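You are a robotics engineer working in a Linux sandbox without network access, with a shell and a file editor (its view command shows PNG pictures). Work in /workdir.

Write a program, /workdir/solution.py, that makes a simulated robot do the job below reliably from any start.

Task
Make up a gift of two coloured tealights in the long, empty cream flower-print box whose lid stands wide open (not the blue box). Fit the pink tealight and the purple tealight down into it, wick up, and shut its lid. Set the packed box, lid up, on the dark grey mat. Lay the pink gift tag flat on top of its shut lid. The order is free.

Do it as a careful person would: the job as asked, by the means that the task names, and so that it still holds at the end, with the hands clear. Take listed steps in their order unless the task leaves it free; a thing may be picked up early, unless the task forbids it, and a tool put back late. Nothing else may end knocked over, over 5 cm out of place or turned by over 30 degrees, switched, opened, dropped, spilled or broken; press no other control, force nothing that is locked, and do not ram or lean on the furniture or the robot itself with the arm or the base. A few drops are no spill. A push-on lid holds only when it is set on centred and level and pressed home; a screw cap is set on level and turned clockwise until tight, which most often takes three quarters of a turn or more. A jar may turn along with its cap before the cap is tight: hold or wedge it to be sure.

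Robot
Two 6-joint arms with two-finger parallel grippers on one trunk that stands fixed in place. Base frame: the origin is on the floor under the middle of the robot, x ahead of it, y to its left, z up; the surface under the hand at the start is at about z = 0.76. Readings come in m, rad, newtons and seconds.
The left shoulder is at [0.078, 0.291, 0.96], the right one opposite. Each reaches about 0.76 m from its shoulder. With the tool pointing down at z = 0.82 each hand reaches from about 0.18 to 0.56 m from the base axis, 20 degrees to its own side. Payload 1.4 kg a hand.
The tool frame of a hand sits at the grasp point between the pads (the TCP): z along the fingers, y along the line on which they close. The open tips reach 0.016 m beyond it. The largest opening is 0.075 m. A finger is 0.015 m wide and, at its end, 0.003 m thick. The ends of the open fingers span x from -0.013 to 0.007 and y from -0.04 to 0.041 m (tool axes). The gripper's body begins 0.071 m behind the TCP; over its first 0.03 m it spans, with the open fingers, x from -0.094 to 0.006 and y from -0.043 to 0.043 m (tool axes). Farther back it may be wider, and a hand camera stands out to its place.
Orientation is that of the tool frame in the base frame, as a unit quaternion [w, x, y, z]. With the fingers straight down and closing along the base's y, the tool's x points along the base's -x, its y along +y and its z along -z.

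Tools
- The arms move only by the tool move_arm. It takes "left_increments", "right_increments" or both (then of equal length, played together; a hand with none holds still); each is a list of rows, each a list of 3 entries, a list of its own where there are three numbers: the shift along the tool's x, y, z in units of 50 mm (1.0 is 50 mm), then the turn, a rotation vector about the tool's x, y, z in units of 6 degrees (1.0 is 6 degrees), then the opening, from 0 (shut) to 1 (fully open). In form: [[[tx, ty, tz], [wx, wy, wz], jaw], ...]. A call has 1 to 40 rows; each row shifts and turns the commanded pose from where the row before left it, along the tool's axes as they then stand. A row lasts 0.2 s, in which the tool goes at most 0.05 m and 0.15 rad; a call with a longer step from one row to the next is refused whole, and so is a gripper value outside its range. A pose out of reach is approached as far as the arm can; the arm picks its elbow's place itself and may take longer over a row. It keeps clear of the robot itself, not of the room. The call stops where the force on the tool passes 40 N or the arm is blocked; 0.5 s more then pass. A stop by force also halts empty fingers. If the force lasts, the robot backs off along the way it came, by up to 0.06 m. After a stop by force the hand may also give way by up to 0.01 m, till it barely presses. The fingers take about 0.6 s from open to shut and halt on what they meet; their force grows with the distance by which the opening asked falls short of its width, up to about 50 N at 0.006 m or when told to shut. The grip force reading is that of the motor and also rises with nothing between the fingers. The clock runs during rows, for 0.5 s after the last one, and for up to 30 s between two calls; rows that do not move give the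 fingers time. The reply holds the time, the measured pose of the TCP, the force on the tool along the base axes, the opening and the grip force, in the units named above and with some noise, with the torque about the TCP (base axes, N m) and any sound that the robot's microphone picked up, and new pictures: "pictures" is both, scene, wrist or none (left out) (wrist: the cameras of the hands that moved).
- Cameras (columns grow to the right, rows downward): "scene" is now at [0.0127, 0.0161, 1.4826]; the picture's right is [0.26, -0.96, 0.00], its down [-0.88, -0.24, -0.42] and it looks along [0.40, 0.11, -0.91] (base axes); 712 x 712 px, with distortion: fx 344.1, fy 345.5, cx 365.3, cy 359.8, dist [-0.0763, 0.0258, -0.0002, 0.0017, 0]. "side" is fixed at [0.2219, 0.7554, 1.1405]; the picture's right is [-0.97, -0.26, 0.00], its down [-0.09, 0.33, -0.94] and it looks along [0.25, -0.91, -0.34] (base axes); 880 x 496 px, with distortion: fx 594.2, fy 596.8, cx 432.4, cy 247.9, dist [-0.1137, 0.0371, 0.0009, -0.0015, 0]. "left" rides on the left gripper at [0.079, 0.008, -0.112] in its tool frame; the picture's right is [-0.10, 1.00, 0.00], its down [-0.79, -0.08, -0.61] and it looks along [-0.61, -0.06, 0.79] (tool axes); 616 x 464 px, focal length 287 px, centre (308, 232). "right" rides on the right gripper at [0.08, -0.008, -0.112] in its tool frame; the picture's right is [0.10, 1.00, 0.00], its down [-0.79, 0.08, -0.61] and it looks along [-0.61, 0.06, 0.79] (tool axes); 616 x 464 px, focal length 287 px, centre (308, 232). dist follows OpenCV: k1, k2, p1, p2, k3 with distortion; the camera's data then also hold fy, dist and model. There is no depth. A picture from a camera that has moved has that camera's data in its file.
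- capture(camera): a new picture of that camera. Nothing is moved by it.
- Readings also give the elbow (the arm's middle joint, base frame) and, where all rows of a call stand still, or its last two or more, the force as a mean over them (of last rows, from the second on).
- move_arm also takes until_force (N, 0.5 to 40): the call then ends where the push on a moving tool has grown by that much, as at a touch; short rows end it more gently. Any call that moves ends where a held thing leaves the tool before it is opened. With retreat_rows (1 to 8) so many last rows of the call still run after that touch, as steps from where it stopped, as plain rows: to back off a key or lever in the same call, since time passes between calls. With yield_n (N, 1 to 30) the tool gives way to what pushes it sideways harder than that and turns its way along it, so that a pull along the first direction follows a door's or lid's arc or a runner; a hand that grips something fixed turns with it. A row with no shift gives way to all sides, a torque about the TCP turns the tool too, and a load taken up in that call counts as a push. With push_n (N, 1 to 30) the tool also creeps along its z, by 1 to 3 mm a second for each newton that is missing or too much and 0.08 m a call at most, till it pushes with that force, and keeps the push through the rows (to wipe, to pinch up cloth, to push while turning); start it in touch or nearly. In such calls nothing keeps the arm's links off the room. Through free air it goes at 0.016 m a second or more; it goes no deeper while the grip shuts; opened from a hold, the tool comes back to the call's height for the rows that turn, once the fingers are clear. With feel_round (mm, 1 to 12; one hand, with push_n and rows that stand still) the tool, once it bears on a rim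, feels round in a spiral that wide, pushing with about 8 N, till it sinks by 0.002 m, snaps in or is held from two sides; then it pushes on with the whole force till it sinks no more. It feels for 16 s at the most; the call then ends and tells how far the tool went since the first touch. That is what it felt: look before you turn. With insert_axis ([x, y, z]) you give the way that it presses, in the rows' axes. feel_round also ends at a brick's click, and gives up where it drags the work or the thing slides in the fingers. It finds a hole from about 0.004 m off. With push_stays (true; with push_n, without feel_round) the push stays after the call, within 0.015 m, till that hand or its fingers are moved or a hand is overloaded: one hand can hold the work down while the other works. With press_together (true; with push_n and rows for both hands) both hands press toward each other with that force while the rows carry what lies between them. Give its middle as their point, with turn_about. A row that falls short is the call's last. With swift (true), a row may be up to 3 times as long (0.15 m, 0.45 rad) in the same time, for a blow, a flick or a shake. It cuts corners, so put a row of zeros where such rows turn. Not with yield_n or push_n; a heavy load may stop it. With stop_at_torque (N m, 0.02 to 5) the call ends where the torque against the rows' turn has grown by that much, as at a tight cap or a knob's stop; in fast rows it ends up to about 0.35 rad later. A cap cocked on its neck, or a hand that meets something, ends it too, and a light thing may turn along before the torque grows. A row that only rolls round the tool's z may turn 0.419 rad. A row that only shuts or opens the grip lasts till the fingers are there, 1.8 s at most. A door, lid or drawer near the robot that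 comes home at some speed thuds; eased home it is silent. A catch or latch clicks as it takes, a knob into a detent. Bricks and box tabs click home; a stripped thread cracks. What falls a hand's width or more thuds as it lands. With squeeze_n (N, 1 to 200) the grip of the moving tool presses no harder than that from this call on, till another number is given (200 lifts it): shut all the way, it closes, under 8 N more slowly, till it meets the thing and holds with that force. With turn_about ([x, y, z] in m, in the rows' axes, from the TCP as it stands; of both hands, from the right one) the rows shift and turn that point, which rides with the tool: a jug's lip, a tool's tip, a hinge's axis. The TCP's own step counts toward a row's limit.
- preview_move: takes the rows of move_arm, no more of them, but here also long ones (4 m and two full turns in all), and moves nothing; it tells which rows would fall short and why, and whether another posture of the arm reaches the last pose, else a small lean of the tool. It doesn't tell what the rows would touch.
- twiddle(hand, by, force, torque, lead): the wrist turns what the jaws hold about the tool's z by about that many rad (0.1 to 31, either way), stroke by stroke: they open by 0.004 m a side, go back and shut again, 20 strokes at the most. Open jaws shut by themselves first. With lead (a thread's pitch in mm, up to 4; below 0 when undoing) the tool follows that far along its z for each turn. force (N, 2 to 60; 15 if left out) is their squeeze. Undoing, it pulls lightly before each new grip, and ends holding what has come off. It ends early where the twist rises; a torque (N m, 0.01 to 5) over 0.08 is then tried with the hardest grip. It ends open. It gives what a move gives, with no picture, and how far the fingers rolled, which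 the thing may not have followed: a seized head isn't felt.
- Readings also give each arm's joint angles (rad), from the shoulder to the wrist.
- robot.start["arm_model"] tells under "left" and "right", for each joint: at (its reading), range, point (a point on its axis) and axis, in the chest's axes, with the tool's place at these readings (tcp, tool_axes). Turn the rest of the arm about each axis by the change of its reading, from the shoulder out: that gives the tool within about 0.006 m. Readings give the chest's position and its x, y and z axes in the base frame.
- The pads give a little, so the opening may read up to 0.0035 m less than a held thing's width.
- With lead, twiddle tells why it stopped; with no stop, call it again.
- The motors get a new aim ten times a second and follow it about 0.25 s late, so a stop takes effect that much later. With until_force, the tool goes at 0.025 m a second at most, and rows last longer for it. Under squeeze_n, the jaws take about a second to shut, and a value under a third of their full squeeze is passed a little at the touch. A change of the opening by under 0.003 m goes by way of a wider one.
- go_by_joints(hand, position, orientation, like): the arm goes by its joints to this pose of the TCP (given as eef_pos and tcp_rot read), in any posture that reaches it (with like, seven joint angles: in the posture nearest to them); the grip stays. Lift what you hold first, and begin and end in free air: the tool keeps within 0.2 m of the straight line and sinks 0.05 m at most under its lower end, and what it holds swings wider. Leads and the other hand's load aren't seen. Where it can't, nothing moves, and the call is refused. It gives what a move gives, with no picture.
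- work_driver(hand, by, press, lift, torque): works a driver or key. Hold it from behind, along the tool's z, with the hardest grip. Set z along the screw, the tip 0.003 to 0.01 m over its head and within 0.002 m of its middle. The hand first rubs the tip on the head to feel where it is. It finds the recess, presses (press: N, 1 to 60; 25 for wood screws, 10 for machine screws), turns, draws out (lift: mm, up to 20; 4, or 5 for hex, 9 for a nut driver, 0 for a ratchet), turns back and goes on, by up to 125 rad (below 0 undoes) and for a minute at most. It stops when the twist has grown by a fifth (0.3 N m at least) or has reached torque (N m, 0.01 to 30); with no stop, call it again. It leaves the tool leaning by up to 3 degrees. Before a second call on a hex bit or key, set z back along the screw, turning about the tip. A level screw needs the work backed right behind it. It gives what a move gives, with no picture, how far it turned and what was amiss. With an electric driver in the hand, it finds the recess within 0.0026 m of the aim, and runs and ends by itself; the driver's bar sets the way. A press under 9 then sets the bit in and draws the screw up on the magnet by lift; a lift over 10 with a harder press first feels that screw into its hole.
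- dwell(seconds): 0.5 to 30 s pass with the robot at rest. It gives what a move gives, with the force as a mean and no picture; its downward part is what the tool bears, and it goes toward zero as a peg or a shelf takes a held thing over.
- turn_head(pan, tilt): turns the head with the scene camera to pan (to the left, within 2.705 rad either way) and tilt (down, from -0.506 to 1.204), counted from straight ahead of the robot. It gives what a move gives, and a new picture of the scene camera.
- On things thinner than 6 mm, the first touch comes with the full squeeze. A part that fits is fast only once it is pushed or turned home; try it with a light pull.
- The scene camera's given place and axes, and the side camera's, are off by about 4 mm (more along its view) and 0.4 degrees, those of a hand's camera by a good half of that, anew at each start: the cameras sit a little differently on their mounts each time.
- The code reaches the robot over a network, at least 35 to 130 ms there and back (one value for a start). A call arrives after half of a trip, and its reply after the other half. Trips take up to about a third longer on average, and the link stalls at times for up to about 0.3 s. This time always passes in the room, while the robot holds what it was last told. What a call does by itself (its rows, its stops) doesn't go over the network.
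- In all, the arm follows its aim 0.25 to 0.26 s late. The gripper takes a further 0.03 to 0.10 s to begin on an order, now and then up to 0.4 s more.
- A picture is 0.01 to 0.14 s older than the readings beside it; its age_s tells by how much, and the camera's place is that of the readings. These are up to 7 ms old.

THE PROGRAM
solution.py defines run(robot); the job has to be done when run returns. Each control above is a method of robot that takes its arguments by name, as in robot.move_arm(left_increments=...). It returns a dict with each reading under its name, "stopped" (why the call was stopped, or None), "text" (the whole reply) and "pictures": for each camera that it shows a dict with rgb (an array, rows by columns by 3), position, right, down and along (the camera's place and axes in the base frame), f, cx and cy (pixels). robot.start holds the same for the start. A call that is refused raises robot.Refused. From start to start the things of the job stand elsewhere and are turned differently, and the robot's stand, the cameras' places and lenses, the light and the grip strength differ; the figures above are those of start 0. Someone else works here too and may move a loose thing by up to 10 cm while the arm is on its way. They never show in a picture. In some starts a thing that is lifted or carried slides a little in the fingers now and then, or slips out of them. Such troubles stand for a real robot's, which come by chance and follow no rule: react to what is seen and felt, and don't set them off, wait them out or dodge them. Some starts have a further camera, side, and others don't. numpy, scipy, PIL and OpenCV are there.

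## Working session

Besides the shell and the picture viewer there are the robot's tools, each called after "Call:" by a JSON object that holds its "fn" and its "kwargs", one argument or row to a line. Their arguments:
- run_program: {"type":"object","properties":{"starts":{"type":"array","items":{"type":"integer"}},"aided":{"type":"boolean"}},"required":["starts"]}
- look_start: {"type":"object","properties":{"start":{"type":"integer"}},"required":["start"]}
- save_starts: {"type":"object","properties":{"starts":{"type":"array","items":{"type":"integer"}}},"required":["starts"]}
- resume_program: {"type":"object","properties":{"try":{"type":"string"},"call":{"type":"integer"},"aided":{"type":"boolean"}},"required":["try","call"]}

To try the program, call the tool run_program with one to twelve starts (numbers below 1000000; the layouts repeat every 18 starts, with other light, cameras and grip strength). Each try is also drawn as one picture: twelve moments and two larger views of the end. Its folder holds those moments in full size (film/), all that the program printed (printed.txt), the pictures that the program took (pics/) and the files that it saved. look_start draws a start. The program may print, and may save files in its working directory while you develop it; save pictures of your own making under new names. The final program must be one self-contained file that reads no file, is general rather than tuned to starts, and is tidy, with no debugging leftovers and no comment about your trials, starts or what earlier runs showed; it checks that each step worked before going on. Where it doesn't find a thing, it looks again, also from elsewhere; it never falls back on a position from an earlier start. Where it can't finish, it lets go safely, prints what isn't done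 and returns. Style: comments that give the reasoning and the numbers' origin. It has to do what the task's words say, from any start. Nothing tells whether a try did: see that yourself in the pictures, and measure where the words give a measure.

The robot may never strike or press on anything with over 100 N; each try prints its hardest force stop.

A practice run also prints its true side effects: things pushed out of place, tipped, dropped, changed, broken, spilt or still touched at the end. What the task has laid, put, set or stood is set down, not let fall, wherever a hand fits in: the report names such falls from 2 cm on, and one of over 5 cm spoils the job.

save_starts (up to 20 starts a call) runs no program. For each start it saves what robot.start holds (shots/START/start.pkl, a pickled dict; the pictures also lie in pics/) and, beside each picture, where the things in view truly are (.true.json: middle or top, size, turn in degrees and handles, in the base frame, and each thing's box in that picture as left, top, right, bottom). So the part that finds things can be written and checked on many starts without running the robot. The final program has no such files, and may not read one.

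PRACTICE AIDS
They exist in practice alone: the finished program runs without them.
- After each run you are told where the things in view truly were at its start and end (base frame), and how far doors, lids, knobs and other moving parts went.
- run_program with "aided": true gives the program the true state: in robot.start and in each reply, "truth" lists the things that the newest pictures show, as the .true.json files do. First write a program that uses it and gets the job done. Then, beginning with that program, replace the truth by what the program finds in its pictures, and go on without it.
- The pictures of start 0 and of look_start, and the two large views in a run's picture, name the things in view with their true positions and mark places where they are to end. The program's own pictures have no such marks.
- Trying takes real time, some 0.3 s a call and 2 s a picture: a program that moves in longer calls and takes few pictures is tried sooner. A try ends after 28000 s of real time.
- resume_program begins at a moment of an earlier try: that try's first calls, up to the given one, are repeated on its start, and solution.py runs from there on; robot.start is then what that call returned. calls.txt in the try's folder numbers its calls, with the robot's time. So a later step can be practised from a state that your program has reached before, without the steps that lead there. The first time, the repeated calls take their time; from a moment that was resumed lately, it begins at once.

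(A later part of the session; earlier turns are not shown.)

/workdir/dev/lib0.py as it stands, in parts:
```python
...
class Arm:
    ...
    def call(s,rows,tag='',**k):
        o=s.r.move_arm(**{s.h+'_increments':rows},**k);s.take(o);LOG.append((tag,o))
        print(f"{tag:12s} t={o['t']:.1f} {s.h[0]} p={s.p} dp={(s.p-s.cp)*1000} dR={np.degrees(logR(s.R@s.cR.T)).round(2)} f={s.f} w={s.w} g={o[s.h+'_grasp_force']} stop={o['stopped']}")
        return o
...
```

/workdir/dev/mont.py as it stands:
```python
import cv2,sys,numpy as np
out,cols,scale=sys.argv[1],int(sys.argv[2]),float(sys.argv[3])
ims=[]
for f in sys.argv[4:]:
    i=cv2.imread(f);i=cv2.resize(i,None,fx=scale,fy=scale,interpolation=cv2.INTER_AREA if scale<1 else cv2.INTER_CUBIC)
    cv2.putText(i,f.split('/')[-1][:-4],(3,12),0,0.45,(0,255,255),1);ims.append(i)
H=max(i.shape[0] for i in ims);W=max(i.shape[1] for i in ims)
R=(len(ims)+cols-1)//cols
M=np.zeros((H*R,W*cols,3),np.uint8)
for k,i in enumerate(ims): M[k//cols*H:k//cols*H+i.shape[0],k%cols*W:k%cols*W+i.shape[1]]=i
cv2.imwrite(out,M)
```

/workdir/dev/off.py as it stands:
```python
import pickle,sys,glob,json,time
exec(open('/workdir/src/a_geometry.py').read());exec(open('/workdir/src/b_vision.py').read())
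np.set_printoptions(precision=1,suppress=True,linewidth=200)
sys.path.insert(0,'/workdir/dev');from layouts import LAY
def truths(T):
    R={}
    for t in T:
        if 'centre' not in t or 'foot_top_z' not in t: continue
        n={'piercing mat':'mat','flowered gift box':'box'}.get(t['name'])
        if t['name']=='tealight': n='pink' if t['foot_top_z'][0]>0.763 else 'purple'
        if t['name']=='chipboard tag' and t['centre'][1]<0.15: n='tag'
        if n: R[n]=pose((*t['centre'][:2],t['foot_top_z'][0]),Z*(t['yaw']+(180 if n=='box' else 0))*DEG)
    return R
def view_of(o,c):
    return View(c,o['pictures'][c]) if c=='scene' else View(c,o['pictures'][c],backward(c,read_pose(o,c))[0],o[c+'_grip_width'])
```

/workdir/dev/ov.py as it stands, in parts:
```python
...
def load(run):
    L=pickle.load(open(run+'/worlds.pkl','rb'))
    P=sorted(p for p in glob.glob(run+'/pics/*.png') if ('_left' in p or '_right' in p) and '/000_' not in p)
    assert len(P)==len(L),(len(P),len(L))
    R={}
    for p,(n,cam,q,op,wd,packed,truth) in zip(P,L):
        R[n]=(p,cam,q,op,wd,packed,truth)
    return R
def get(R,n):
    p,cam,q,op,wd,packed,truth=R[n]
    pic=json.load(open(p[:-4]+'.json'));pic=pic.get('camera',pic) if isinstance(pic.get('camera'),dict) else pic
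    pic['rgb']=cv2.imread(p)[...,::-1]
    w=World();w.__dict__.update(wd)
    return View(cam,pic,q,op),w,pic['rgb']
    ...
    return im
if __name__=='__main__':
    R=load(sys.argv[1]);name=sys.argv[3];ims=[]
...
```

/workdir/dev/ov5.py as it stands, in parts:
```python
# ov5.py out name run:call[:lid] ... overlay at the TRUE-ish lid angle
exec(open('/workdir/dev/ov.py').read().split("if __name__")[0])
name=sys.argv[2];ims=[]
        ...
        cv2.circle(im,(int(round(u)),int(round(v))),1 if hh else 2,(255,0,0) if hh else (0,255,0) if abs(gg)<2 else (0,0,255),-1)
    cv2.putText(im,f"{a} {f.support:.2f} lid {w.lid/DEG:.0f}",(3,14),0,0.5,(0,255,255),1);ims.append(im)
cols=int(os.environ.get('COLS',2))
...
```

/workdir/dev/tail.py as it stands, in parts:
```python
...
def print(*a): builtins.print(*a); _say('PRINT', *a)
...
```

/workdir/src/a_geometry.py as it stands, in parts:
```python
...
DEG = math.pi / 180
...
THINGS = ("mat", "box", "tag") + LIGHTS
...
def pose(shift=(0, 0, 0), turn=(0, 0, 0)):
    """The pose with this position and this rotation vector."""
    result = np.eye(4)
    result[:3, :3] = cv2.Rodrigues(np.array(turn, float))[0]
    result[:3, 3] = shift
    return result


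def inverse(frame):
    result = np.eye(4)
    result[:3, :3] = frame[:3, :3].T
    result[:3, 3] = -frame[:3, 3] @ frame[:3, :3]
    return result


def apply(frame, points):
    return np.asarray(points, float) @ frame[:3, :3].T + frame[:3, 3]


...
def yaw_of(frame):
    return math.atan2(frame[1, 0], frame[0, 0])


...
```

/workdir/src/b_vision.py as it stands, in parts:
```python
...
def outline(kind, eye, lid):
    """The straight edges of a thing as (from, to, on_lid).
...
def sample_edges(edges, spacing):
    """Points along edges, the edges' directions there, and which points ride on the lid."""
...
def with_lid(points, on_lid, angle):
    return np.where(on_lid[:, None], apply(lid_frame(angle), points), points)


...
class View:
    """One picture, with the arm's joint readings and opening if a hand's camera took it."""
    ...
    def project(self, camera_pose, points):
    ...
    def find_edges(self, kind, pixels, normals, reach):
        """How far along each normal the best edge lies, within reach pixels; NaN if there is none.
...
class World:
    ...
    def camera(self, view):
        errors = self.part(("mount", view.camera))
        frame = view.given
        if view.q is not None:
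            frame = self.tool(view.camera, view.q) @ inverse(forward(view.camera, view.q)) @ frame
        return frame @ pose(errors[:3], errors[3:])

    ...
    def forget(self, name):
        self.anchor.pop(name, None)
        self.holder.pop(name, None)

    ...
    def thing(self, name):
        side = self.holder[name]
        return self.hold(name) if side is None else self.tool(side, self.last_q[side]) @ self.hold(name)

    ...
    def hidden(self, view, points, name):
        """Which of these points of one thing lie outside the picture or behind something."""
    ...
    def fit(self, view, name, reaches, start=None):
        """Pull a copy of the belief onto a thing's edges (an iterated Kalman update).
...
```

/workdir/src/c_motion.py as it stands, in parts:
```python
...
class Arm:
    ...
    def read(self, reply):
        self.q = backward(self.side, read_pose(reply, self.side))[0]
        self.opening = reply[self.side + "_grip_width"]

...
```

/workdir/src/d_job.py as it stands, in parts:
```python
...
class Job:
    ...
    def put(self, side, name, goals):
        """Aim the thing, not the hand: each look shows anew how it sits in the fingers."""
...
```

```bash
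cd /workdir && sed -n '1,/== set_box/p' runs/023_start1/out.txt | cut -c1-180 | head -70; sed -n '/== pack/,/PRINT/p' runs/023_start1/out.txt | cut -c1-180 | head -12
```

```text
== survey [] call 0 t=0
   1 line l to [152.3 553.7 976. ] err [-2.1 -1.6  4.3] rot [ 0.9  0.1 -0.2] f [-2.2, -4.4, -1.9] w 0.0752
   2 line r to [ 152.3 -553.7  976. ] err [ 0.2  0.8 -0.7] rot [0.1 0.1 0.4] f [1.2, 0.5, 1.5] w 0.0748
      search mat 1.00@0.295,0.230 0.63@-0.107,-0.007 0.55@-0.107,0.018
      fit 3 scene mat 1.00/112 s1 d [ 0.1 -0.2  0. ] at [296.1 230.6 760. ] tilt 0.0 yaw 169.6 truth-est [ 6.9 -3.6 -0. ] tilt 0
      search box 0.81@0.505,0.050 0.72@0.502,0.043 0.63@0.502,0.033
      fit 3 scene box 0.93/194 s0 d [ 0.7 -0.9 -0.3] at [505.7  49.1 762.2] tilt 0.4 yaw -101.7 lid 121 truth-est [ 2.3 -2.1  2.8] tilt 0
      search tag 1.00@0.305,-0.188 0.74@0.718,-0.033 0.71@0.698,-0.052
      fit 3 scene tag 1.00/44 s0 d [0.5 1.6 0.1] at [ 305.5 -185.9  762.6] tilt 0.2 yaw 151.7 truth-est [ 7.5  0.9 -2.6] tilt 0
      search pink 1.00@0.502,-0.080 0.59@0.840,-0.448 0.55@0.620,-0.615
      fit 3 scene pink 1.00/32 s0 d [-1.6 -0.   0. ] at [500.9 -80.  762.5] tilt 0.7 truth-est [4.1 0.  2.5] tilt 0
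      search purple 1.00@0.560,0.290 0.60@0.870,-0.445 0.59@0.865,-0.398
      fit 3 scene purple 1.00/32 s0 d [-1.   0.1  0. ] at [559.  290.1 762.5] tilt 0.7 truth-est [ 6.  -3.1 -2.5] tilt 0
== calibrate ['left'] call 3 t=11
   4 line l to [202.3 176.9 928.4] err [2.  0.2 0.9] rot [-1.2 -0.2 -0.3] f [1.1, -0.4, 2.3] w 0.0752
      search mat 0.88@0.313,0.252 0.48@0.317,0.271 0.47@0.332,0.241
      fit 5 left mat* 0.96/112 s9 d [7.2 0.4 0. ] at [303.2 231.3 760. ] tilt 0.1 yaw 169.5 truth-est [-0.2 -4.3 -0. ] tilt 0
      fit 5 left box 0.86/111 s0 d [-0.  -0.2 -0.2] at [512.   48.5 762.2] tilt 0.4 yaw -101.8 lid 121 truth-est [-4.  -1.5  2.8] tilt 0
      fit 5 left pink 1.00/32 s4 d [-0.  -0.4 -0.7] at [507.2 -80.9 761.9] tilt 0.9 truth-est [-2.2  0.9  3.1] tilt 0
      fit 5 left purple 1.00/32 s3 d [ 3.2  1.6 -3.5] at [569.1 290.4 759.2] tilt 1.6 truth-est [-4.1 -3.4  0.8] tilt 0
   7 line l to [256.5 208.1 884. ] err [-71.5  -0.3  30.5] rot [-30.5 -27.1 117.7] f [-1.3, 0.2, 2.3] w 0.0752
      fit 8 left mat 1.00/110 s1 d [ 0.3 -0.7 -0. ] at [303.5 229.6 760.1] tilt 0.1 yaw 169.4 truth-est [-0.5 -2.6 -0.1] tilt 0
      fit 8 left box 0.81/98 s1 d [-0.4  0.  -0.2] at [511.1  46.6 762.9] tilt 0.5 yaw -101.3 lid 122 truth-est [-3.1  0.4  2.1] tilt 0
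   9 line l to [317.3 194.1 955.6] err [ 0.7 -0.4  3.5] rot [-0.3 -0.3  0.1] f [-4.1, 0.8, -1.1] w 0.0752
      fit 10 left mat 1.00/112 s7 d [ 2.1 -2.7  0. ] at [305.4 226.3 760.2] tilt 0.1 yaw 169.3 truth-est [-2.4  0.7 -0.2] tilt 0
      fit 10 left purple 1.00/32 s0 d [-0.5 -0.3  0.1] at [570.1 285.7 759.4] tilt 1.7 truth-est [-5.1  1.3  0.6] tilt 0
      fit 10 left fingers 1.00/72 s4
      fit 10 left fingers 1.00/72 s5
      fit 10 left fingers 1.00/72 s6
      fit 10 left fingers 1.00/72 s4
== calibrate ['right'] call 10 t=32
   11 line l to [152.3 553.7 976. ] err [-1.  -3.2 -4.5] rot [-0.9  0.1  0.2] f [0.4, -1.3, -2.2] w 0.0752
   12 line r to [212.6 171.5 928.6] err [-3.5 -0.9  0.1] rot [-0.2  0.4 -0. ] f [-0.2, -3.1, -0.4] w 0.0748
      search mat 0.71@0.332,0.244 0.68@0.303,0.253 0.54@0.323,0.262
      fit 13 right mat* 0.09/112 s0 d [-0.3  0.  -0. ] at [306.  225.6 760.2] tilt 0.1 yaw 169.2 truth-est [-3.   1.4 -0.2] tilt 0 BAD
      fit 13 right mat 0.71/112 s5 d [ 8.4 13.5 -0. ] at [340.4 257.3 760. ] tilt 0.1 yaw 73.0 truth-est [-37.4 -30.3   0. ] tilt 0
      fit 13 right box 0.57/127 s2 d [ 1.3  1.1 -0. ] at [515.5  44.6 762.6] tilt 0.6 yaw -101.4 lid 122 truth-est [-7.5  2.4  2.4] tilt 0 BAD
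      fit 13 right purple 1.00/10 s13 d [3.1 2.7 1.2] at [574.8 287.9 760.2] tilt 2.0 truth-est [-9.8 -0.9 -0.2] tilt 0
   14 line r to [306.3 117.5 928.6] err [ 1.4 -0.8 -2.6] rot [-0.1 -0.3 -0.3] f [2.0, 4.3, 0.5] w 0.0748
      search mat 0.72@0.301,0.277 0.70@0.248,0.299 0.56@0.284,0.266
      fit 15 right mat* 0.49/112 s20 d [ 0.   6.1 -0. ] at [314.2 260.3 759.9] tilt 0.1 yaw 68.1 truth-est [-11.2 -33.3   0.1] tilt 0 BAD
      fit 15 right mat 0.61/112 s6 d [-2.2 -5.8 -0. ] at [298.5 270.7 760. ] tilt 0.1 yaw 75.2 truth-est [  4.5 -43.7   0. ] tilt 0 BAD
      fit 15 right mat 0.57/106 s1 d [-2.3 -6.9  0. ] at [245.9 292.1 760. ] tilt 0.0 yaw 70.2 truth-est [ 57.1 -65.1  -0. ] tilt 0 BAD
      fit 15 right mat* 0.18/112 s39 d [ 6.4 18.8  0.1] at [320.6 273.  760. ] tilt 0.2 yaw 63.4 truth-est [-17.6 -46.   -0. ] tilt 0 BAD
      fit 15 right mat 0.35/112 s1 d [-1.3  0.2  0. ] at [282.9 266.2 760. ] tilt 0.0 yaw 161.0 truth-est [ 20.1 -39.2  -0. ] tilt 0 BAD
      fit 15 right mat 0.27/112 s10 d [-0.7  5.2  0. ] at [313.5 259.4 759.9] tilt 0.1 yaw 67.5 truth-est [-10.5 -32.4   0.1] tilt 0 BAD
      fit 15 right box 0.42/12 s11 d [-0.1 -0.9 -0.6] at [517.6  45.1 762.3] tilt 0.8 yaw -101.4 lid 123 truth-est [-9.6  1.9  2.7] tilt 0 BAD
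      search purple 1.00@0.570,0.300 0.13@0.576,0.280 0.11@0.555,0.315
      fit 15 right purple* 0.94/32 s9 d [-0.9  0.2  0.8] at [573.9 288.1 761.1] tilt 1.2 truth-est [-8.9 -1.1 -1.1] tilt 0
   16 line r to [252.2 132.  928.6] err [ 1.4 -1.5 -0.9] rot [-0.1  0.2  0.5] f [3.2, 3.9, 0.9] w 0.0748
      fit 17 right mat 0.71/112 s20 d [-4.7 -5.8  0. ] at [310.  249.9 759.8] tilt 0.2 yaw 71.6 truth-est [ -7.  -22.9   0.2] tilt 0
      fit 17 right box 0.27/70 s11 d [-0.4  1.  -0.9] at [519.2  49.8 762. ] tilt 1.1 yaw -101.3 lid 122 truth-est [-11.2  -2.8   3. ] tilt 0 BAD
      fit 17 right purple 1.00/30 s4 d [ 0.2  0.8 -0.2] at [576.  291.9 761. ] tilt 1.7 truth-est [-11.   -4.9  -1. ] tilt 0
      fit 17 right fingers 0.50/72 s1 BAD
      fit 17 right fingers 0.50/72 s2 BAD
      fit 17 right fingers 0.50/72 s1 BAD
      fit 17 right fingers 0.50/72 s1 BAD
== survey [] call 17 t=57
   18 line r to [ 152.3 -553.7  976. ] err [-0.9  0.2 -2.9] rot [ 0.3 -0.3  0.1] f [1.2, -2.8, 0.8] w 0.0748
      fit 19 scene mat 0.19/112 s1 d [-2.1 -2.1  0. ] at [306.6 247.5 759.9] tilt 0.2 yaw 72.7 truth-est [ -3.6 -20.5   0.1] tilt 0 BAD
      search mat 1.00@0.309,0.230 0.54@0.324,0.214 0.54@0.297,0.247
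      fit 19 scene mat* 0.15/112 s1 d [-2.4 -1.3  0. ] at [306.3 248.4 759.9] tilt 0.2 yaw 72.4 truth-est [ -3.3 -21.4   0.1] tilt 0 BAD
      fit 19 scene mat 1.00/112 s0 d [2.3 1.3 0. ] at [311.  231.4 760. ] tilt 0.0 yaw 169.6 truth-est [-8.  -4.4 -0. ] tilt 0
      fit 19 scene box 0.96/194 s0 d [ 0.2 -0.  -0.1] at [519.7  49.5 762.7] tilt 0.8 yaw -101.2 lid 122 truth-est [-11.7  -2.5   2.3] tilt 0
      fit 19 scene box 0.96/194 s0 d [ 0.2 -0.  -0.1] at [519.7  49.5 762.7] tilt 0.8 yaw -101.2 lid 122 truth-est [-11.7  -2.5   2.3] tilt 0
      fit 19 scene tag 1.00/44 s0 d [-0.1 -0.  -0. ] at [ 319.4 -183.4  762.6] tilt 0.4 yaw 151.8 truth-est [-6.4 -1.6 -2.6] tilt 0
      fit 19 scene tag 1.00/44 s0 d [-0.1 -0.  -0. ] at [ 319.4 -183.4  762.6] tilt 0.4 yaw 151.8 truth-est [-6.4 -1.6 -2.6] tilt 0
      fit 19 scene pink 1.00/32 s0 d [ 0.  -0.1 -0.1] at [516.6 -78.7 761.1] tilt 1.4 truth-est [-11.6  -1.3   3.9] tilt 0
      fit 19 scene pink 1.00/32 s0 d [ 0.  -0.1 -0.1] at [516.6 -78.7 761.1] tilt 1.4 truth-est [-11.6  -1.3   3.9] tilt 0
      fit 19 scene purple 1.00/32 s0 d [-0.1 -0.   0.1] at [575.7 291.8 761. ] tilt 1.8 truth-est [-10.7  -4.8  -1. ] tilt 0
== pack ['pink'] call 39 t=113
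== take right pink lean 25 at [-4.9  0.  21.5] call 39
   40 line r to [510.8 -81.6 843.2] err [1.6 2.3 3.8] rot [ 0.4 -0.3 -0.2] f [1.4, -0.2, 2.7] w 0.054
      fit 41 right purple 0.33/12 s3 d [-0.1 -0.3 -0. ] at [575.3 290.3 760.4] tilt 0.1 truth-est [-10.3  -3.3  -0.4] tilt 0 BAD
      search pink 1.00@0.491,-0.064 0.17@0.484,-0.084 0.16@0.511,-0.066
      fit 41 right pink* 1.00/32 s35 d [-5.3 -0.2  1. ] at [510.1 -79.3 762.8] tilt 1.3 truth-est [-5.1 -0.7  2.2] tilt 0 BAD
      fit 41 right pink 1.00/32 s5 d [-3.1 -8.7  2.1] at [487.9 -73.2 764.6] tilt 1.8 truth-est [17.1 -6.8  0.4] tilt 0
      fit 41 right pink 1.00/32 s3 d [-0.9 -1.6  0.1] at [487.  -74.8 764.6] tilt 0.1 truth-est [18.  -5.2  0.4] tilt 0
PRINT Looking afresh: the pink is not where it was
== pack ['pink'] call 43 t=127
== take right pink lean 25 at [-4.9  0.  21.5] call 43
   44 line r to [510.5 -81.2 844. ] err [ 0.9 -2.3  1.3] rot [-0.1 -0.1 -0.2] f [-8.4, -3.4, 0.0] w 0.054
```

```bash
cd /workdir && ls runs/023_start1/pics | grep right.png | head -5; python3 dev/mont.py v/m.png 2 1.0 $(ls runs/023_start1/pics/*right.png | sed -n 2,4p) $(ls runs/023_start1/pics/*left.png | sed -n 3p)
```

```text
000_right.png
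019_right.png
022_right.png
024_right.png
057_right.png
```

View /workdir/v/m.png

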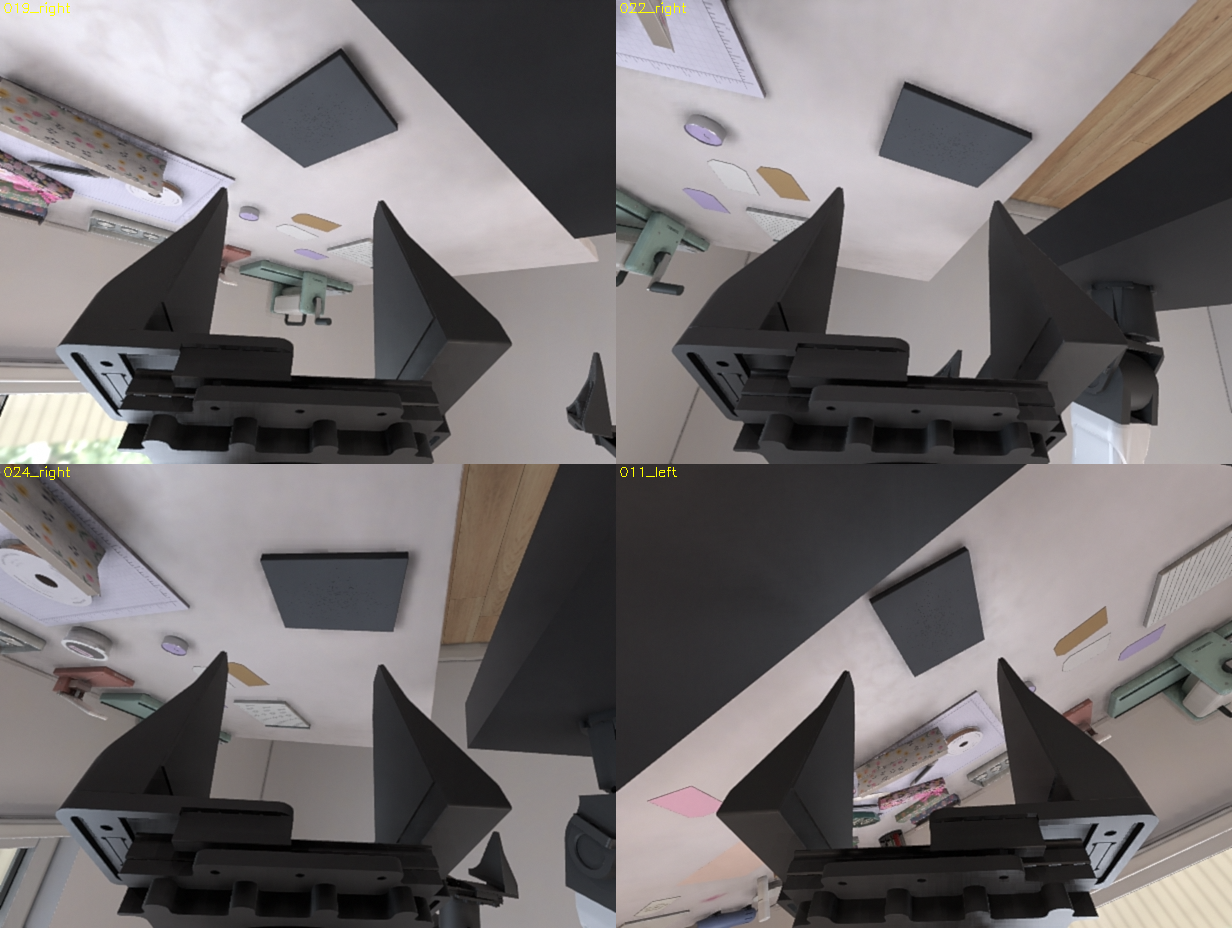

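```bash
cd /workdir && cat > dev/ov6.py <<'E'
# ov6.py name run:call(hand) | run:call:scenefile ... overlay of edge support, auto-cropped
exec(open('/workdir/dev/ov.py').read().split("if __name__")[0])
def scene(p):
    pic=json.load(open(p[:-4]+'.json'));pic['rgb']=cv2.imread(p)[...,::-1];return View('scene',pic),pic['rgb']
name=sys.argv[1];ims=[];S=int(os.environ.get('S',480))
for a in sys.argv[2:]:
    run,n,*sc=a.split(':');R=load('runs/'+run);view,w,rgb=get(R,int(n))
    if sc:
        view,rgb=scene(f'runs/{run}/pics/{sc[0]}_scene.png')
        pl=w.thing(name);w.put(name,pose((*pl[:2,3],0.769),Z*yaw_of(pl)),[0.004,0.004,0.0007,0.005,0.005,0.04,0.1])
        for o in THINGS:
            if w.holder.get(o): w.forget(o)
    f=w.fit(view,name,(3,2,2,1.5) if sc else (6,4,3,2.5));w=f.world
    eye=apply(inverse(w.thing(name)),w.camera(view)[:3,3])
    p,d,l=sample_edges(outline(name,eye,w.lid),0.004)
    px=lambda p:view.project(w.camera(view),apply(w.thing(name),with_lid(p,l,w.lid)))
    h=w.hidden(view,apply(w.thing(name),with_lid(p,l,w.lid)),name)
    here=px(p);t=px(p+d*1e-4)-here;nn=t[:,::-1]*(1,-1)/np.linalg.norm(t,axis=1)[:,None]
    lo,hi=here[~h].min(0),here[~h].max(0);c=(lo+hi)/2;k=S/((hi-lo).max()*1.15)
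    M=np.float32([[k,0,S/2-k*c[0]],[0,k,S/2-k*c[1]]])
    im=cv2.warpAffine(np.ascontiguousarray(rgb[...,::-1]),M,(S,S),flags=cv2.INTER_CUBIC)
    im=np.uint8(255*(im/255.)**0.8)
    g=view.find_edges(name,here,nn,1.5 if sc else 2.5)
    for (u,v),hh,gg in zip(here@M[:,:2].T+M[:,2],h,g):
        if not hh: cv2.circle(im,(int(round(u)),int(round(v))),1 if abs(gg)<(1.3 if sc else 2) else 2,(0,255,0) if abs(gg)<(1.3 if sc else 2) else (0,0,255),-1)
    cv2.putText(im,f"{a} {f.support:.2f} lid {w.lid/DEG:.0f}",(3,14),0,0.5,(0,255,255),1);ims.append(im)
cols=int(os.environ.get('COLS',3))
while len(ims)%cols: ims.append(ims[0]*0)
cv2.imwrite('v/m.png',np.vstack([np.hstack(ims[i:i+cols]) for i in range(0,len(ims),cols)]))
E
ls runs/023_start0/pics | grep scene.png | head -5;ls runs/023_start4/pics | grep scene.png; grep "scene box " runs/023_start4/out.txt | cut -c1-50
```

```text
000_scene.png
005_scene.png
032_scene.png
057_scene.png
083_scene.png
000_scene.png
005_scene.png
030_scene.png
056_scene.png
082_scene.png
089_scene.png
115_scene.png
125_scene.png
147_scene.png
      fit 3 scene box 0.98/172 s0 d [ 0.7 -0.1 -0.
      fit 20 scene box 0.98/172 s0 d [ 0.4  0.1 -0
      fit 20 scene box 0.98/172 s0 d [ 0.4  0.1 -0
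      fit 40 scene box 0.77/244 s0 d [-0.3  0.1  0
      fit 61 scene box 0.84/245 s2 d [ 0.  -0.9  0
      fit 61 scene box 0.84/245 s2 d [ 0.  -0.9  0
      fit 67 scene box 0.84/245 s0 d [-0.  -0.1  0
      fit 67 scene box 0.84/245 s0 d [-0.  -0.1  0
      fit 89 scene box 0.86/245 s1 d [ 0.1 -0.9  0
      fit 89 scene box 0.86/245 s1 d [ 0.1 -0.9  0
      fit 98 scene box 0.83/150 s0 d [-1.1  0.  -0
      fit 98 scene box 0.83/150 s0 d [-1.1  0.  -0
      fit 118 scene box 0.70/79 s0 d [-0.7 -0.3 -0
      fit 118 scene box 0.03/150 s0 d [-2.1 -2.3 -
      fit 118 scene box 0.03/150 s0 d [-1.9  6.5  
      fit 118 scene box 0.00/140 s0 d [0. 0. 0.] a
      fit 118 scene box 0.70/79 s0 d [-0.7 -0.3 -0
```

```bash
cd /workdir && python3 dev/ov6.py box 023_start0:34:057 023_start4:34:056 023_start4:116 023_start4:116:147 023_start4:111 023_start4:96 2>&1 | tail -3; grep -n "fit.* \(left\|right\) box" runs/023_start4/out.txt | cut -c1-45 | awk '{print $3,$6}' | tr '\n' ';'
```

```text
                                                          ~~~^^^^^^^^^^
  File "<string>", line 13, in get
KeyError: 111
5 0.95/99;10 0.91/100;13 0.94/83;18 0.93/116;22 0.88/186;24 0.91/134;30 0.95/113;32 0.91/111;34 0.93/82;42 0.91/78;44 0.90/61;48 0.91/67;50 0.85/123;52 0.88/119;59 0.81/184;79 0.93/163;81 0.98/126;87 0.81/188;91 0.72/149;96 0.87/104;96 0.84/141;96 0.59/179;96 0.64/160;96 0.66/143;96 0.66/118;96 0.67/144;96 0.59/147;96 0.60/151;96 0.57/156;100 0.91/106;102 0.87/87;106 0.89/95;108 0.93/29;110 0.80/45;116 0.54/56;116 0.57/56;
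```

```bash
cd /workdir && python3 dev/ov6.py box 023_start0:34:057 023_start4:34:056 023_start4:116 023_start4:116:147 023_start4:91 023_start4:96 2>&1 | tail -3
```

```text
(no output)
```

View /workdir/v/m.png

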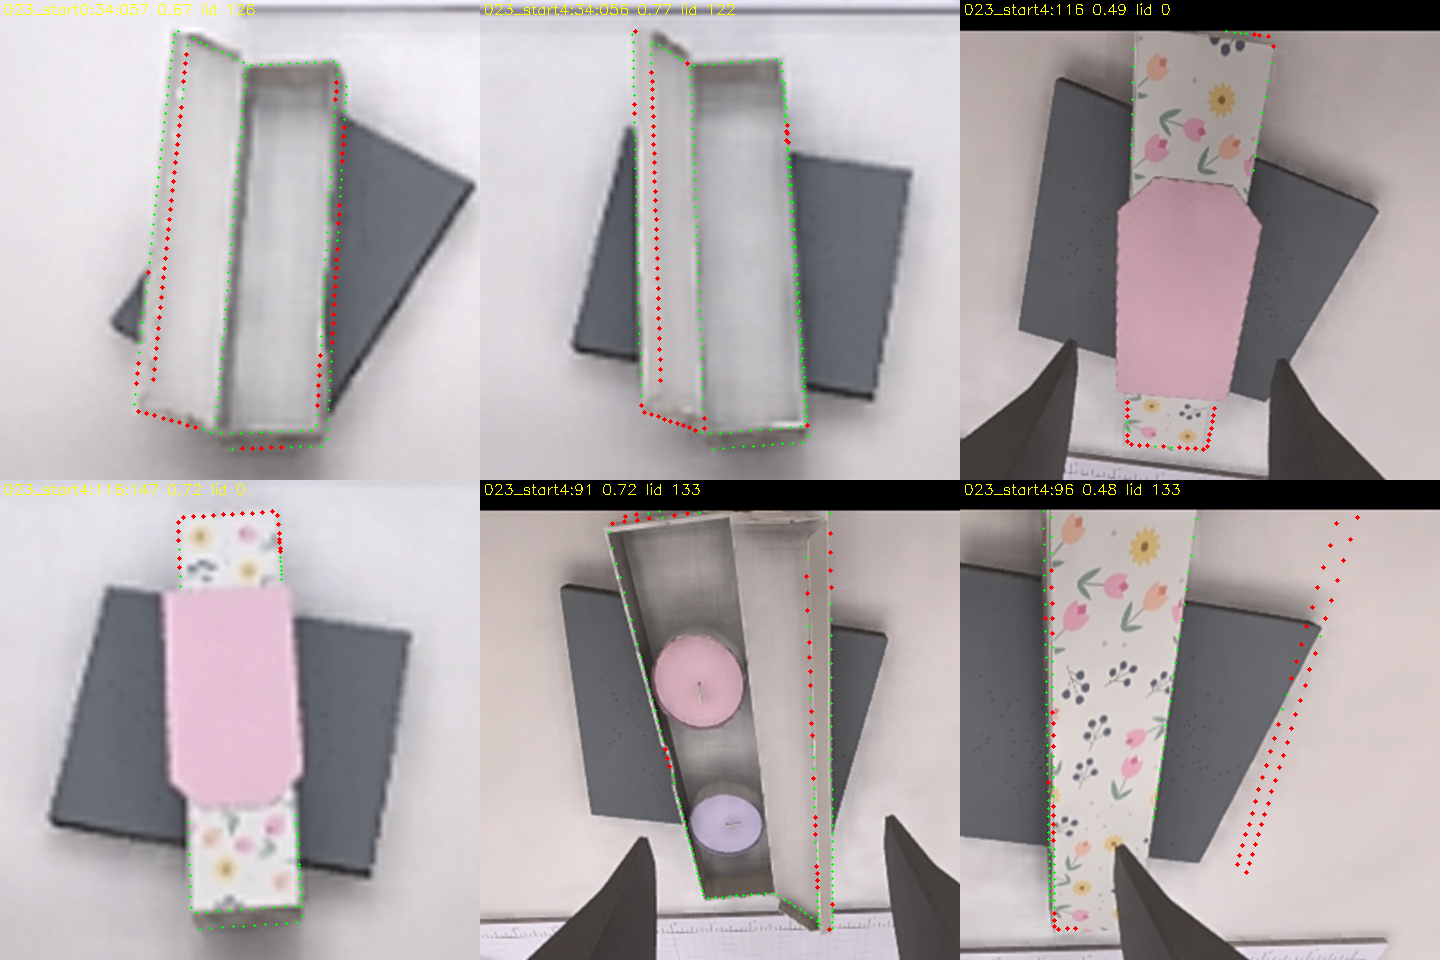

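```bash
cd /workdir && tail -qn1 runs/023_*/out.txt; cat dev/p1.py; cat dev/t4.py; cat dev/ed.py
```

```text
END t=406 cpu=32
END t=169 cpu=16
END t=323 cpu=24
END t=248 cpu=16
exec(open('/workdir/dev/off.py').read());exec(open('/workdir/src/c_motion.py').read())
def desc(w,n,c):
    if c[1] is None: return f'{n} NONE'
    cost,side,grip,tool=c[1];T=w.thing(n)@tool
    return f"{n} {c[0]:.1f} {side[0]} lean{math.degrees(math.acos(-grip.tool[2,2])):.0f}"
for s in map(int,sys.argv[1:]) if len(sys.argv)>1 else range(18):
    T=truths(LAY[s]);w=World();t0=time.time()
    for k in THINGS:w.put(k,T[k],[0]*7,LID_OPEN if k=='box' else None)
    G=box_goals(w,['pink','purple','tag']);c=best_carry(w,'box',takes_for(w,'box'),G)
    line=f'{s} goals {len(G)} '+desc(w,'box',c)
    if c[1]:
        g=best_put(w,c[1][1],'box',c[1][2],G)[1];P=place_of(w,g)[0];line+=f" end{np.sign(c[1][2].tool[0,3]):+.0f} turn {wrap(yaw_of(P)-yaw_of(T['box']))/DEG:.0f} tomat {yaw_of(g.place)/DEG:.0f} rest {g.cost:.1f}"
        w.put('box',P,[0]*7)
        for k in LIGHTS:
            gs=light_goals((LANDING,-LANDING));c=best_carry(w,k,takes_for(w,k),gs);line+=' | '+desc(w,k,c)
            if c[1]: gi=[g is best_put(w,c[1][1],k,c[1][2],gs)[1] for g in gs].index(True);line+=f' x{"+-"[gi//4]} hi{"+-"[gi//2%2]} {["hinge","front"][gi%2]}'
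        c=best_lid_hand(w);line+=f' | lid {c[0]:.1f} {c[1]}'
        w.state[w.index['box'][6]]=0;line+=' | '+desc(w,'tag',best_carry(w,'tag',takes_for(w,'tag'),tag_goals()))
    print(line,[len(viewpoints(w,sd,T['mat'][:3,3],0.09)) for sd in SIDES],f'{time.time()-t0:.1f}s')
exec(open('/workdir/dev/off.py').read())
pics=[(s,[o for t,o in pickle.load(open(f'runs/015_start{s}/log.pkl','rb')) if t=='scene'][0]) for s in (1,4,8,9,15,16)]
pics+=[(s,pickle.load(open(f'shots/{s}/start.pkl','rb'))) for s in range(18)]
for s,o in pics:
    v=view_of(o,'scene');T=truths(LAY[s]);t0=time.time();line=f'{s:2d}'
    for k in sys.argv[1:]:
      F=search(v,v.given,k,(0.45,0.05),0.52,TABLE+(0.003 if k in('box','pink') else 0),LID_OPEN,count=10 if k=='box' else 3)
      good=[];bad=[]
      for sc,P in F:
        w=World();w.put(k,P,(0.01,0.01,0.003 if k in ('box','pink') else 0.0005,0.003,0.003,0.1*(k not in LIGHTS),0.1*(k=='box')),LID_OPEN)
        f=w.fit(v,k,(3,2,2,1.5));Q=f.world.thing(k)
        ok=distance(Q,T[k])<0.02 and (k!='box' or abs(wrap(yaw_of(Q)-yaw_of(T[k])))<0.2)
        (good if ok else bad).append(f"{sc:.2f}/{f.support:.2f}"+(f"({(Q[0,3]-T[k][0,3])*1000:.0f},{(Q[1,3]-T[k][1,3])*1000:.0f},{wrap(yaw_of(Q)-yaw_of(T[k]),math.pi)/DEG*(k not in LIGHTS):.1f},{f.world.lid/DEG*(k=='box'):.0f})" if ok else f"@{Q[0,3]:.2f},{Q[1,3]:.2f}"))
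      line+=f' | {k} '+' '.join(good[:3 if k=='box' else 1])+' X '+' '.join(bad[:2 if k=='box' else 1])
    print(line,f'{time.time()-t0:.1f}s')
def sub(path, old, new, count=1):
    path = {'a':'/workdir/src/a_geometry.py','b':'/workdir/src/b_vision.py','c':'/workdir/src/c_motion.py','d':'/workdir/src/d_job.py'}.get(path,path)
    s = open(path).read()
    assert s.count(old) >= 1, (path, old)
    open(path, 'w').write(s.replace(old, new, count))
```

```bash
cd /workdir && cat > solution.py <<'E'
import numpy as np
def show(tag,r): print(tag, r['left_eef_pos'], r['left_ft_force'], 'stopped', r['stopped'], '| keys', [k for k in r if not k.startswith(('left','right'))], '| TEXT', [l for l in r['text'].split('\n') if not l.startswith(('left_','right_','chest','t:','head'))])
def run(robot):
    row=lambda x,y,z:[[x,y,z],[0,0,0],1.0]
    show('start',robot.move_arm(left_increments=[row(0,0,0)]))
    show('to chest',robot.move_arm(left_increments=[row(0,0,0.8)]*3+[row(0.6,0,0)]*7))
    show('still',robot.move_arm(left_increments=[row(0,0,0)]))
    show('back 60',robot.move_arm(left_increments=[row(-0.6,0,0)]*2))
    r=robot.move_arm(left_increments=[row(-0.6,0,0)]*2); show('back 60',r)
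    import time
    try: show('gbj',robot.go_by_joints(hand='left',position=r['left_eef_pos'],orientation=r['left_tcp_rot'],like=r['left_joint angles']))
    except robot.Refused as e: print('refused',e)
    show('up',robot.move_arm(left_increments=[row(0,0,-0.8)]*3))
    show('far',robot.move_arm(left_increments=[row(-0.9,0,0)]*10))
    show('back 90',robot.move_arm(left_increments=[row(0.9,0,0)]*2))
E
```

```text
(no output)
```

Call:
{"fn": "run_program", "kwargs": {
  "starts": [0],
  "aided": true
}}

```text
start 0: the program ran to its end; ended at 11 s after 9 calls; force stops 0; side effects: none; picture: runs/024_start0/film.png
truly, at the start (base frame, m): tealight middle [0.5, -0.063, 0.772], turned -110.0 degrees; flowered gift box top [0.485, 0.055, 0.766], turned 99.0 degrees; tealight middle [0.516, 0.274, 0.767], turned -159.0 degrees; flowered gift box lid middle [0.455, 0.05, 0.805], turned to 120.2 degrees (shut 0.0, open 135.0); flowered gift box middle [0.485, 0.055, 0.774], turned 99.0 degrees; piercing mat top [0.312, 0.18, 0.769], turned 148.0 degrees; chipboard tag middle [0.333, -0.18, 0.761], turned 6.0 degrees; piercing mat middle [0.312, 0.18, 0.764], turned 152.0 degrees; peach paper sheet middle [0.495, -0.4, 0.76], its own corners [[0.417, -0.298, 0.761], [0.425, -0.508, 0.76], [0.573, -0.502, 0.76], [0.565, -0.293, 0.76]], 100% lying open; powdered tag middle [0.455, -0.625, 0.761], turned -85.0 degrees; ribbon middle [0.55, 0.137, 0.771], its own corners [[0.52, 0.152, 0.776], [0.52, 0.152, 0.767], [0.531, 0.107, 0.767], [0.53, 0.107, 0.776]], 13% lying open; peach ribbon spool middle [0.552, 0.137, 0.771], turned -90.0 degrees; chipboard tag middle [0.465, 0.4, 0.761], turned -82.0 degrees; grid pad middle [0.57, 0.002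, 0.762], turned -90.0 degrees; paper piercer middle [0.582, 0.034, 0.77], turned -64.0 degrees; rubber stamp middle [0.63, -0.44, 0.773], turned -80.0 degrees
truly, at the end (base frame, m): tealight middle [0.5, -0.063, 0.772], turned -110.0 degrees; flowered gift box top [0.485, 0.055, 0.766], turned 99.0 degrees; tealight middle [0.516, 0.274, 0.767], turned -159.0 degrees; flowered gift box lid middle [0.455, 0.05, 0.805], turned to 120.2 degrees (shut 0.0, open 135.0); flowered gift box middle [0.485, 0.055, 0.774], turned 99.0 degrees; piercing mat top [0.312, 0.18, 0.769], turned 148.0 degrees; chipboard tag middle [0.333, -0.18, 0.761], turned 6.0 degrees; piercing mat middle [0.312, 0.18, 0.764], turned 152.0 degrees; peach paper sheet middle [0.495, -0.4, 0.76], its own corners [[0.417, -0.298, 0.761], [0.425, -0.508, 0.76], [0.573, -0.502, 0.76], [0.565, -0.293, 0.76]], 100% lying open; powdered tag middle [0.455, -0.625, 0.761], turned -85.0 degrees; ribbon middle [0.55, 0.137, 0.771], its own corners [[0.52, 0.152, 0.776], [0.52, 0.152, 0.767], [0.531, 0.107, 0.767], [0.53, 0.107, 0.776]], 13% lying open; peach ribbon spool middle [0.552, 0.137, 0.771], turned -90.0 degrees; chipboard tag middle [0.465, 0.4, 0.761], turned -82.0 degrees; grid pad middle [0.57, 0.002, 0.762], turned -90.0 degrees; paper piercer middle [0.582, 0.034, 0.77], turned -64.0 degrees; rubber stamp middle [0.63, -0.44, 0.773], turned -80.0 degrees
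truly, parts that move: flowered gift box lid turns from 0 (shut) to 135 (open) degrees: 120.2 at the start, 120.2 to 120.2 on the way, 120.2 at the end
start [0.2966, 0.152, 0.9971] [-0.7, 0.2, -0.3] stopped None | keys ['stopped', 'text', 't', 'chest position', 'chest axes', 'head pan, tilt', 'truth', 'pictures'] | TEXT ["left joints allow a turn about the tool's z of: [2.618, -1.571]"]
to chest [0.0884, 0.1472, 0.8786] [1.3, -1.6, -0.8] stopped None | keys ['stopped', 'text', 't', 'chest position', 'chest axes', 'head pan, tilt', 'truth', 'pictures'] | TEXT ["left joints allow a turn about the tool's z of: [0.873, -0.349]"]
still [0.0883, 0.1473, 0.8786] [1.8, -2.8, 0.0] stopped None | keys ['stopped', 'text', 't', 'chest position', 'chest axes', 'head pan, tilt', 'truth', 'pictures'] | TEXT ["left joints allow a turn about the tool's z of: [0.873, -0.349]"]
back 60 [0.1466, 0.151, 0.8791] [-3.2, 2.1, -0.6] stopped None | keys ['stopped', 'text', 't', 'chest position', 'chest axes', 'head pan, tilt', 'truth', 'pictures'] | TEXT ["left joints allow a turn about the tool's z of: [3.316, -1.222]"]
back 60 [0.2068, 0.1479, 0.8806] [-2.6, 2.3, -0.4] stopped None | keys ['stopped', 'text', 't', 'chest position', 'chest axes', 'head pan, tilt', 'truth', 'pictures'] | TEXT ["left joints allow a turn about the tool's z of: [2.967, -1.396]"]
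gbj [0.2065, 0.1477, 0.8803] [0.1, -0.4, -1.3] stopped None | keys ['stopped', 'text', 't', 'chest position', 'chest axes', 'head pan, tilt', 'truth', 'pictures'] | TEXT []
up [0.2033, 0.15, 0.9965] [-1.4, 0.2, -2.6] stopped None | keys ['stopped', 'text', 't', 'chest position', 'chest axes', 'head pan, tilt', 'truth', 'pictures'] | TEXT ["left joints allow a turn about the tool's z of: [2.967, -1.396]"]
far [0.3866, 0.1482, 1.0023] [-5.3, 2.1, -2.2] stopped None | keys ['stopped', 'text', 't', 'chest position', 'chest axes', 'head pan, tilt', 'truth', 'pictures'] | TEXT ['left hand out of reach, approached as far as the arm can: row 5 (row 5: joint 4 at its end (1 is at the shoulder); short by 0.042 m and 0.0 rad)', "left joints allow a turn about the tool's z of: [2.443, -1.571]"]
back 90 [0.2994, 0.1505, 1.0014] [4.4, -1.7, 1.9] stopped None | keys ['stopped', 'text', 't', 'chest position', 'chest axes', 'head pan, tilt', 'truth', 'pictures'] | TEXT ["left joints allow a turn about the tool's z of: [2.618, -1.571]"]
```

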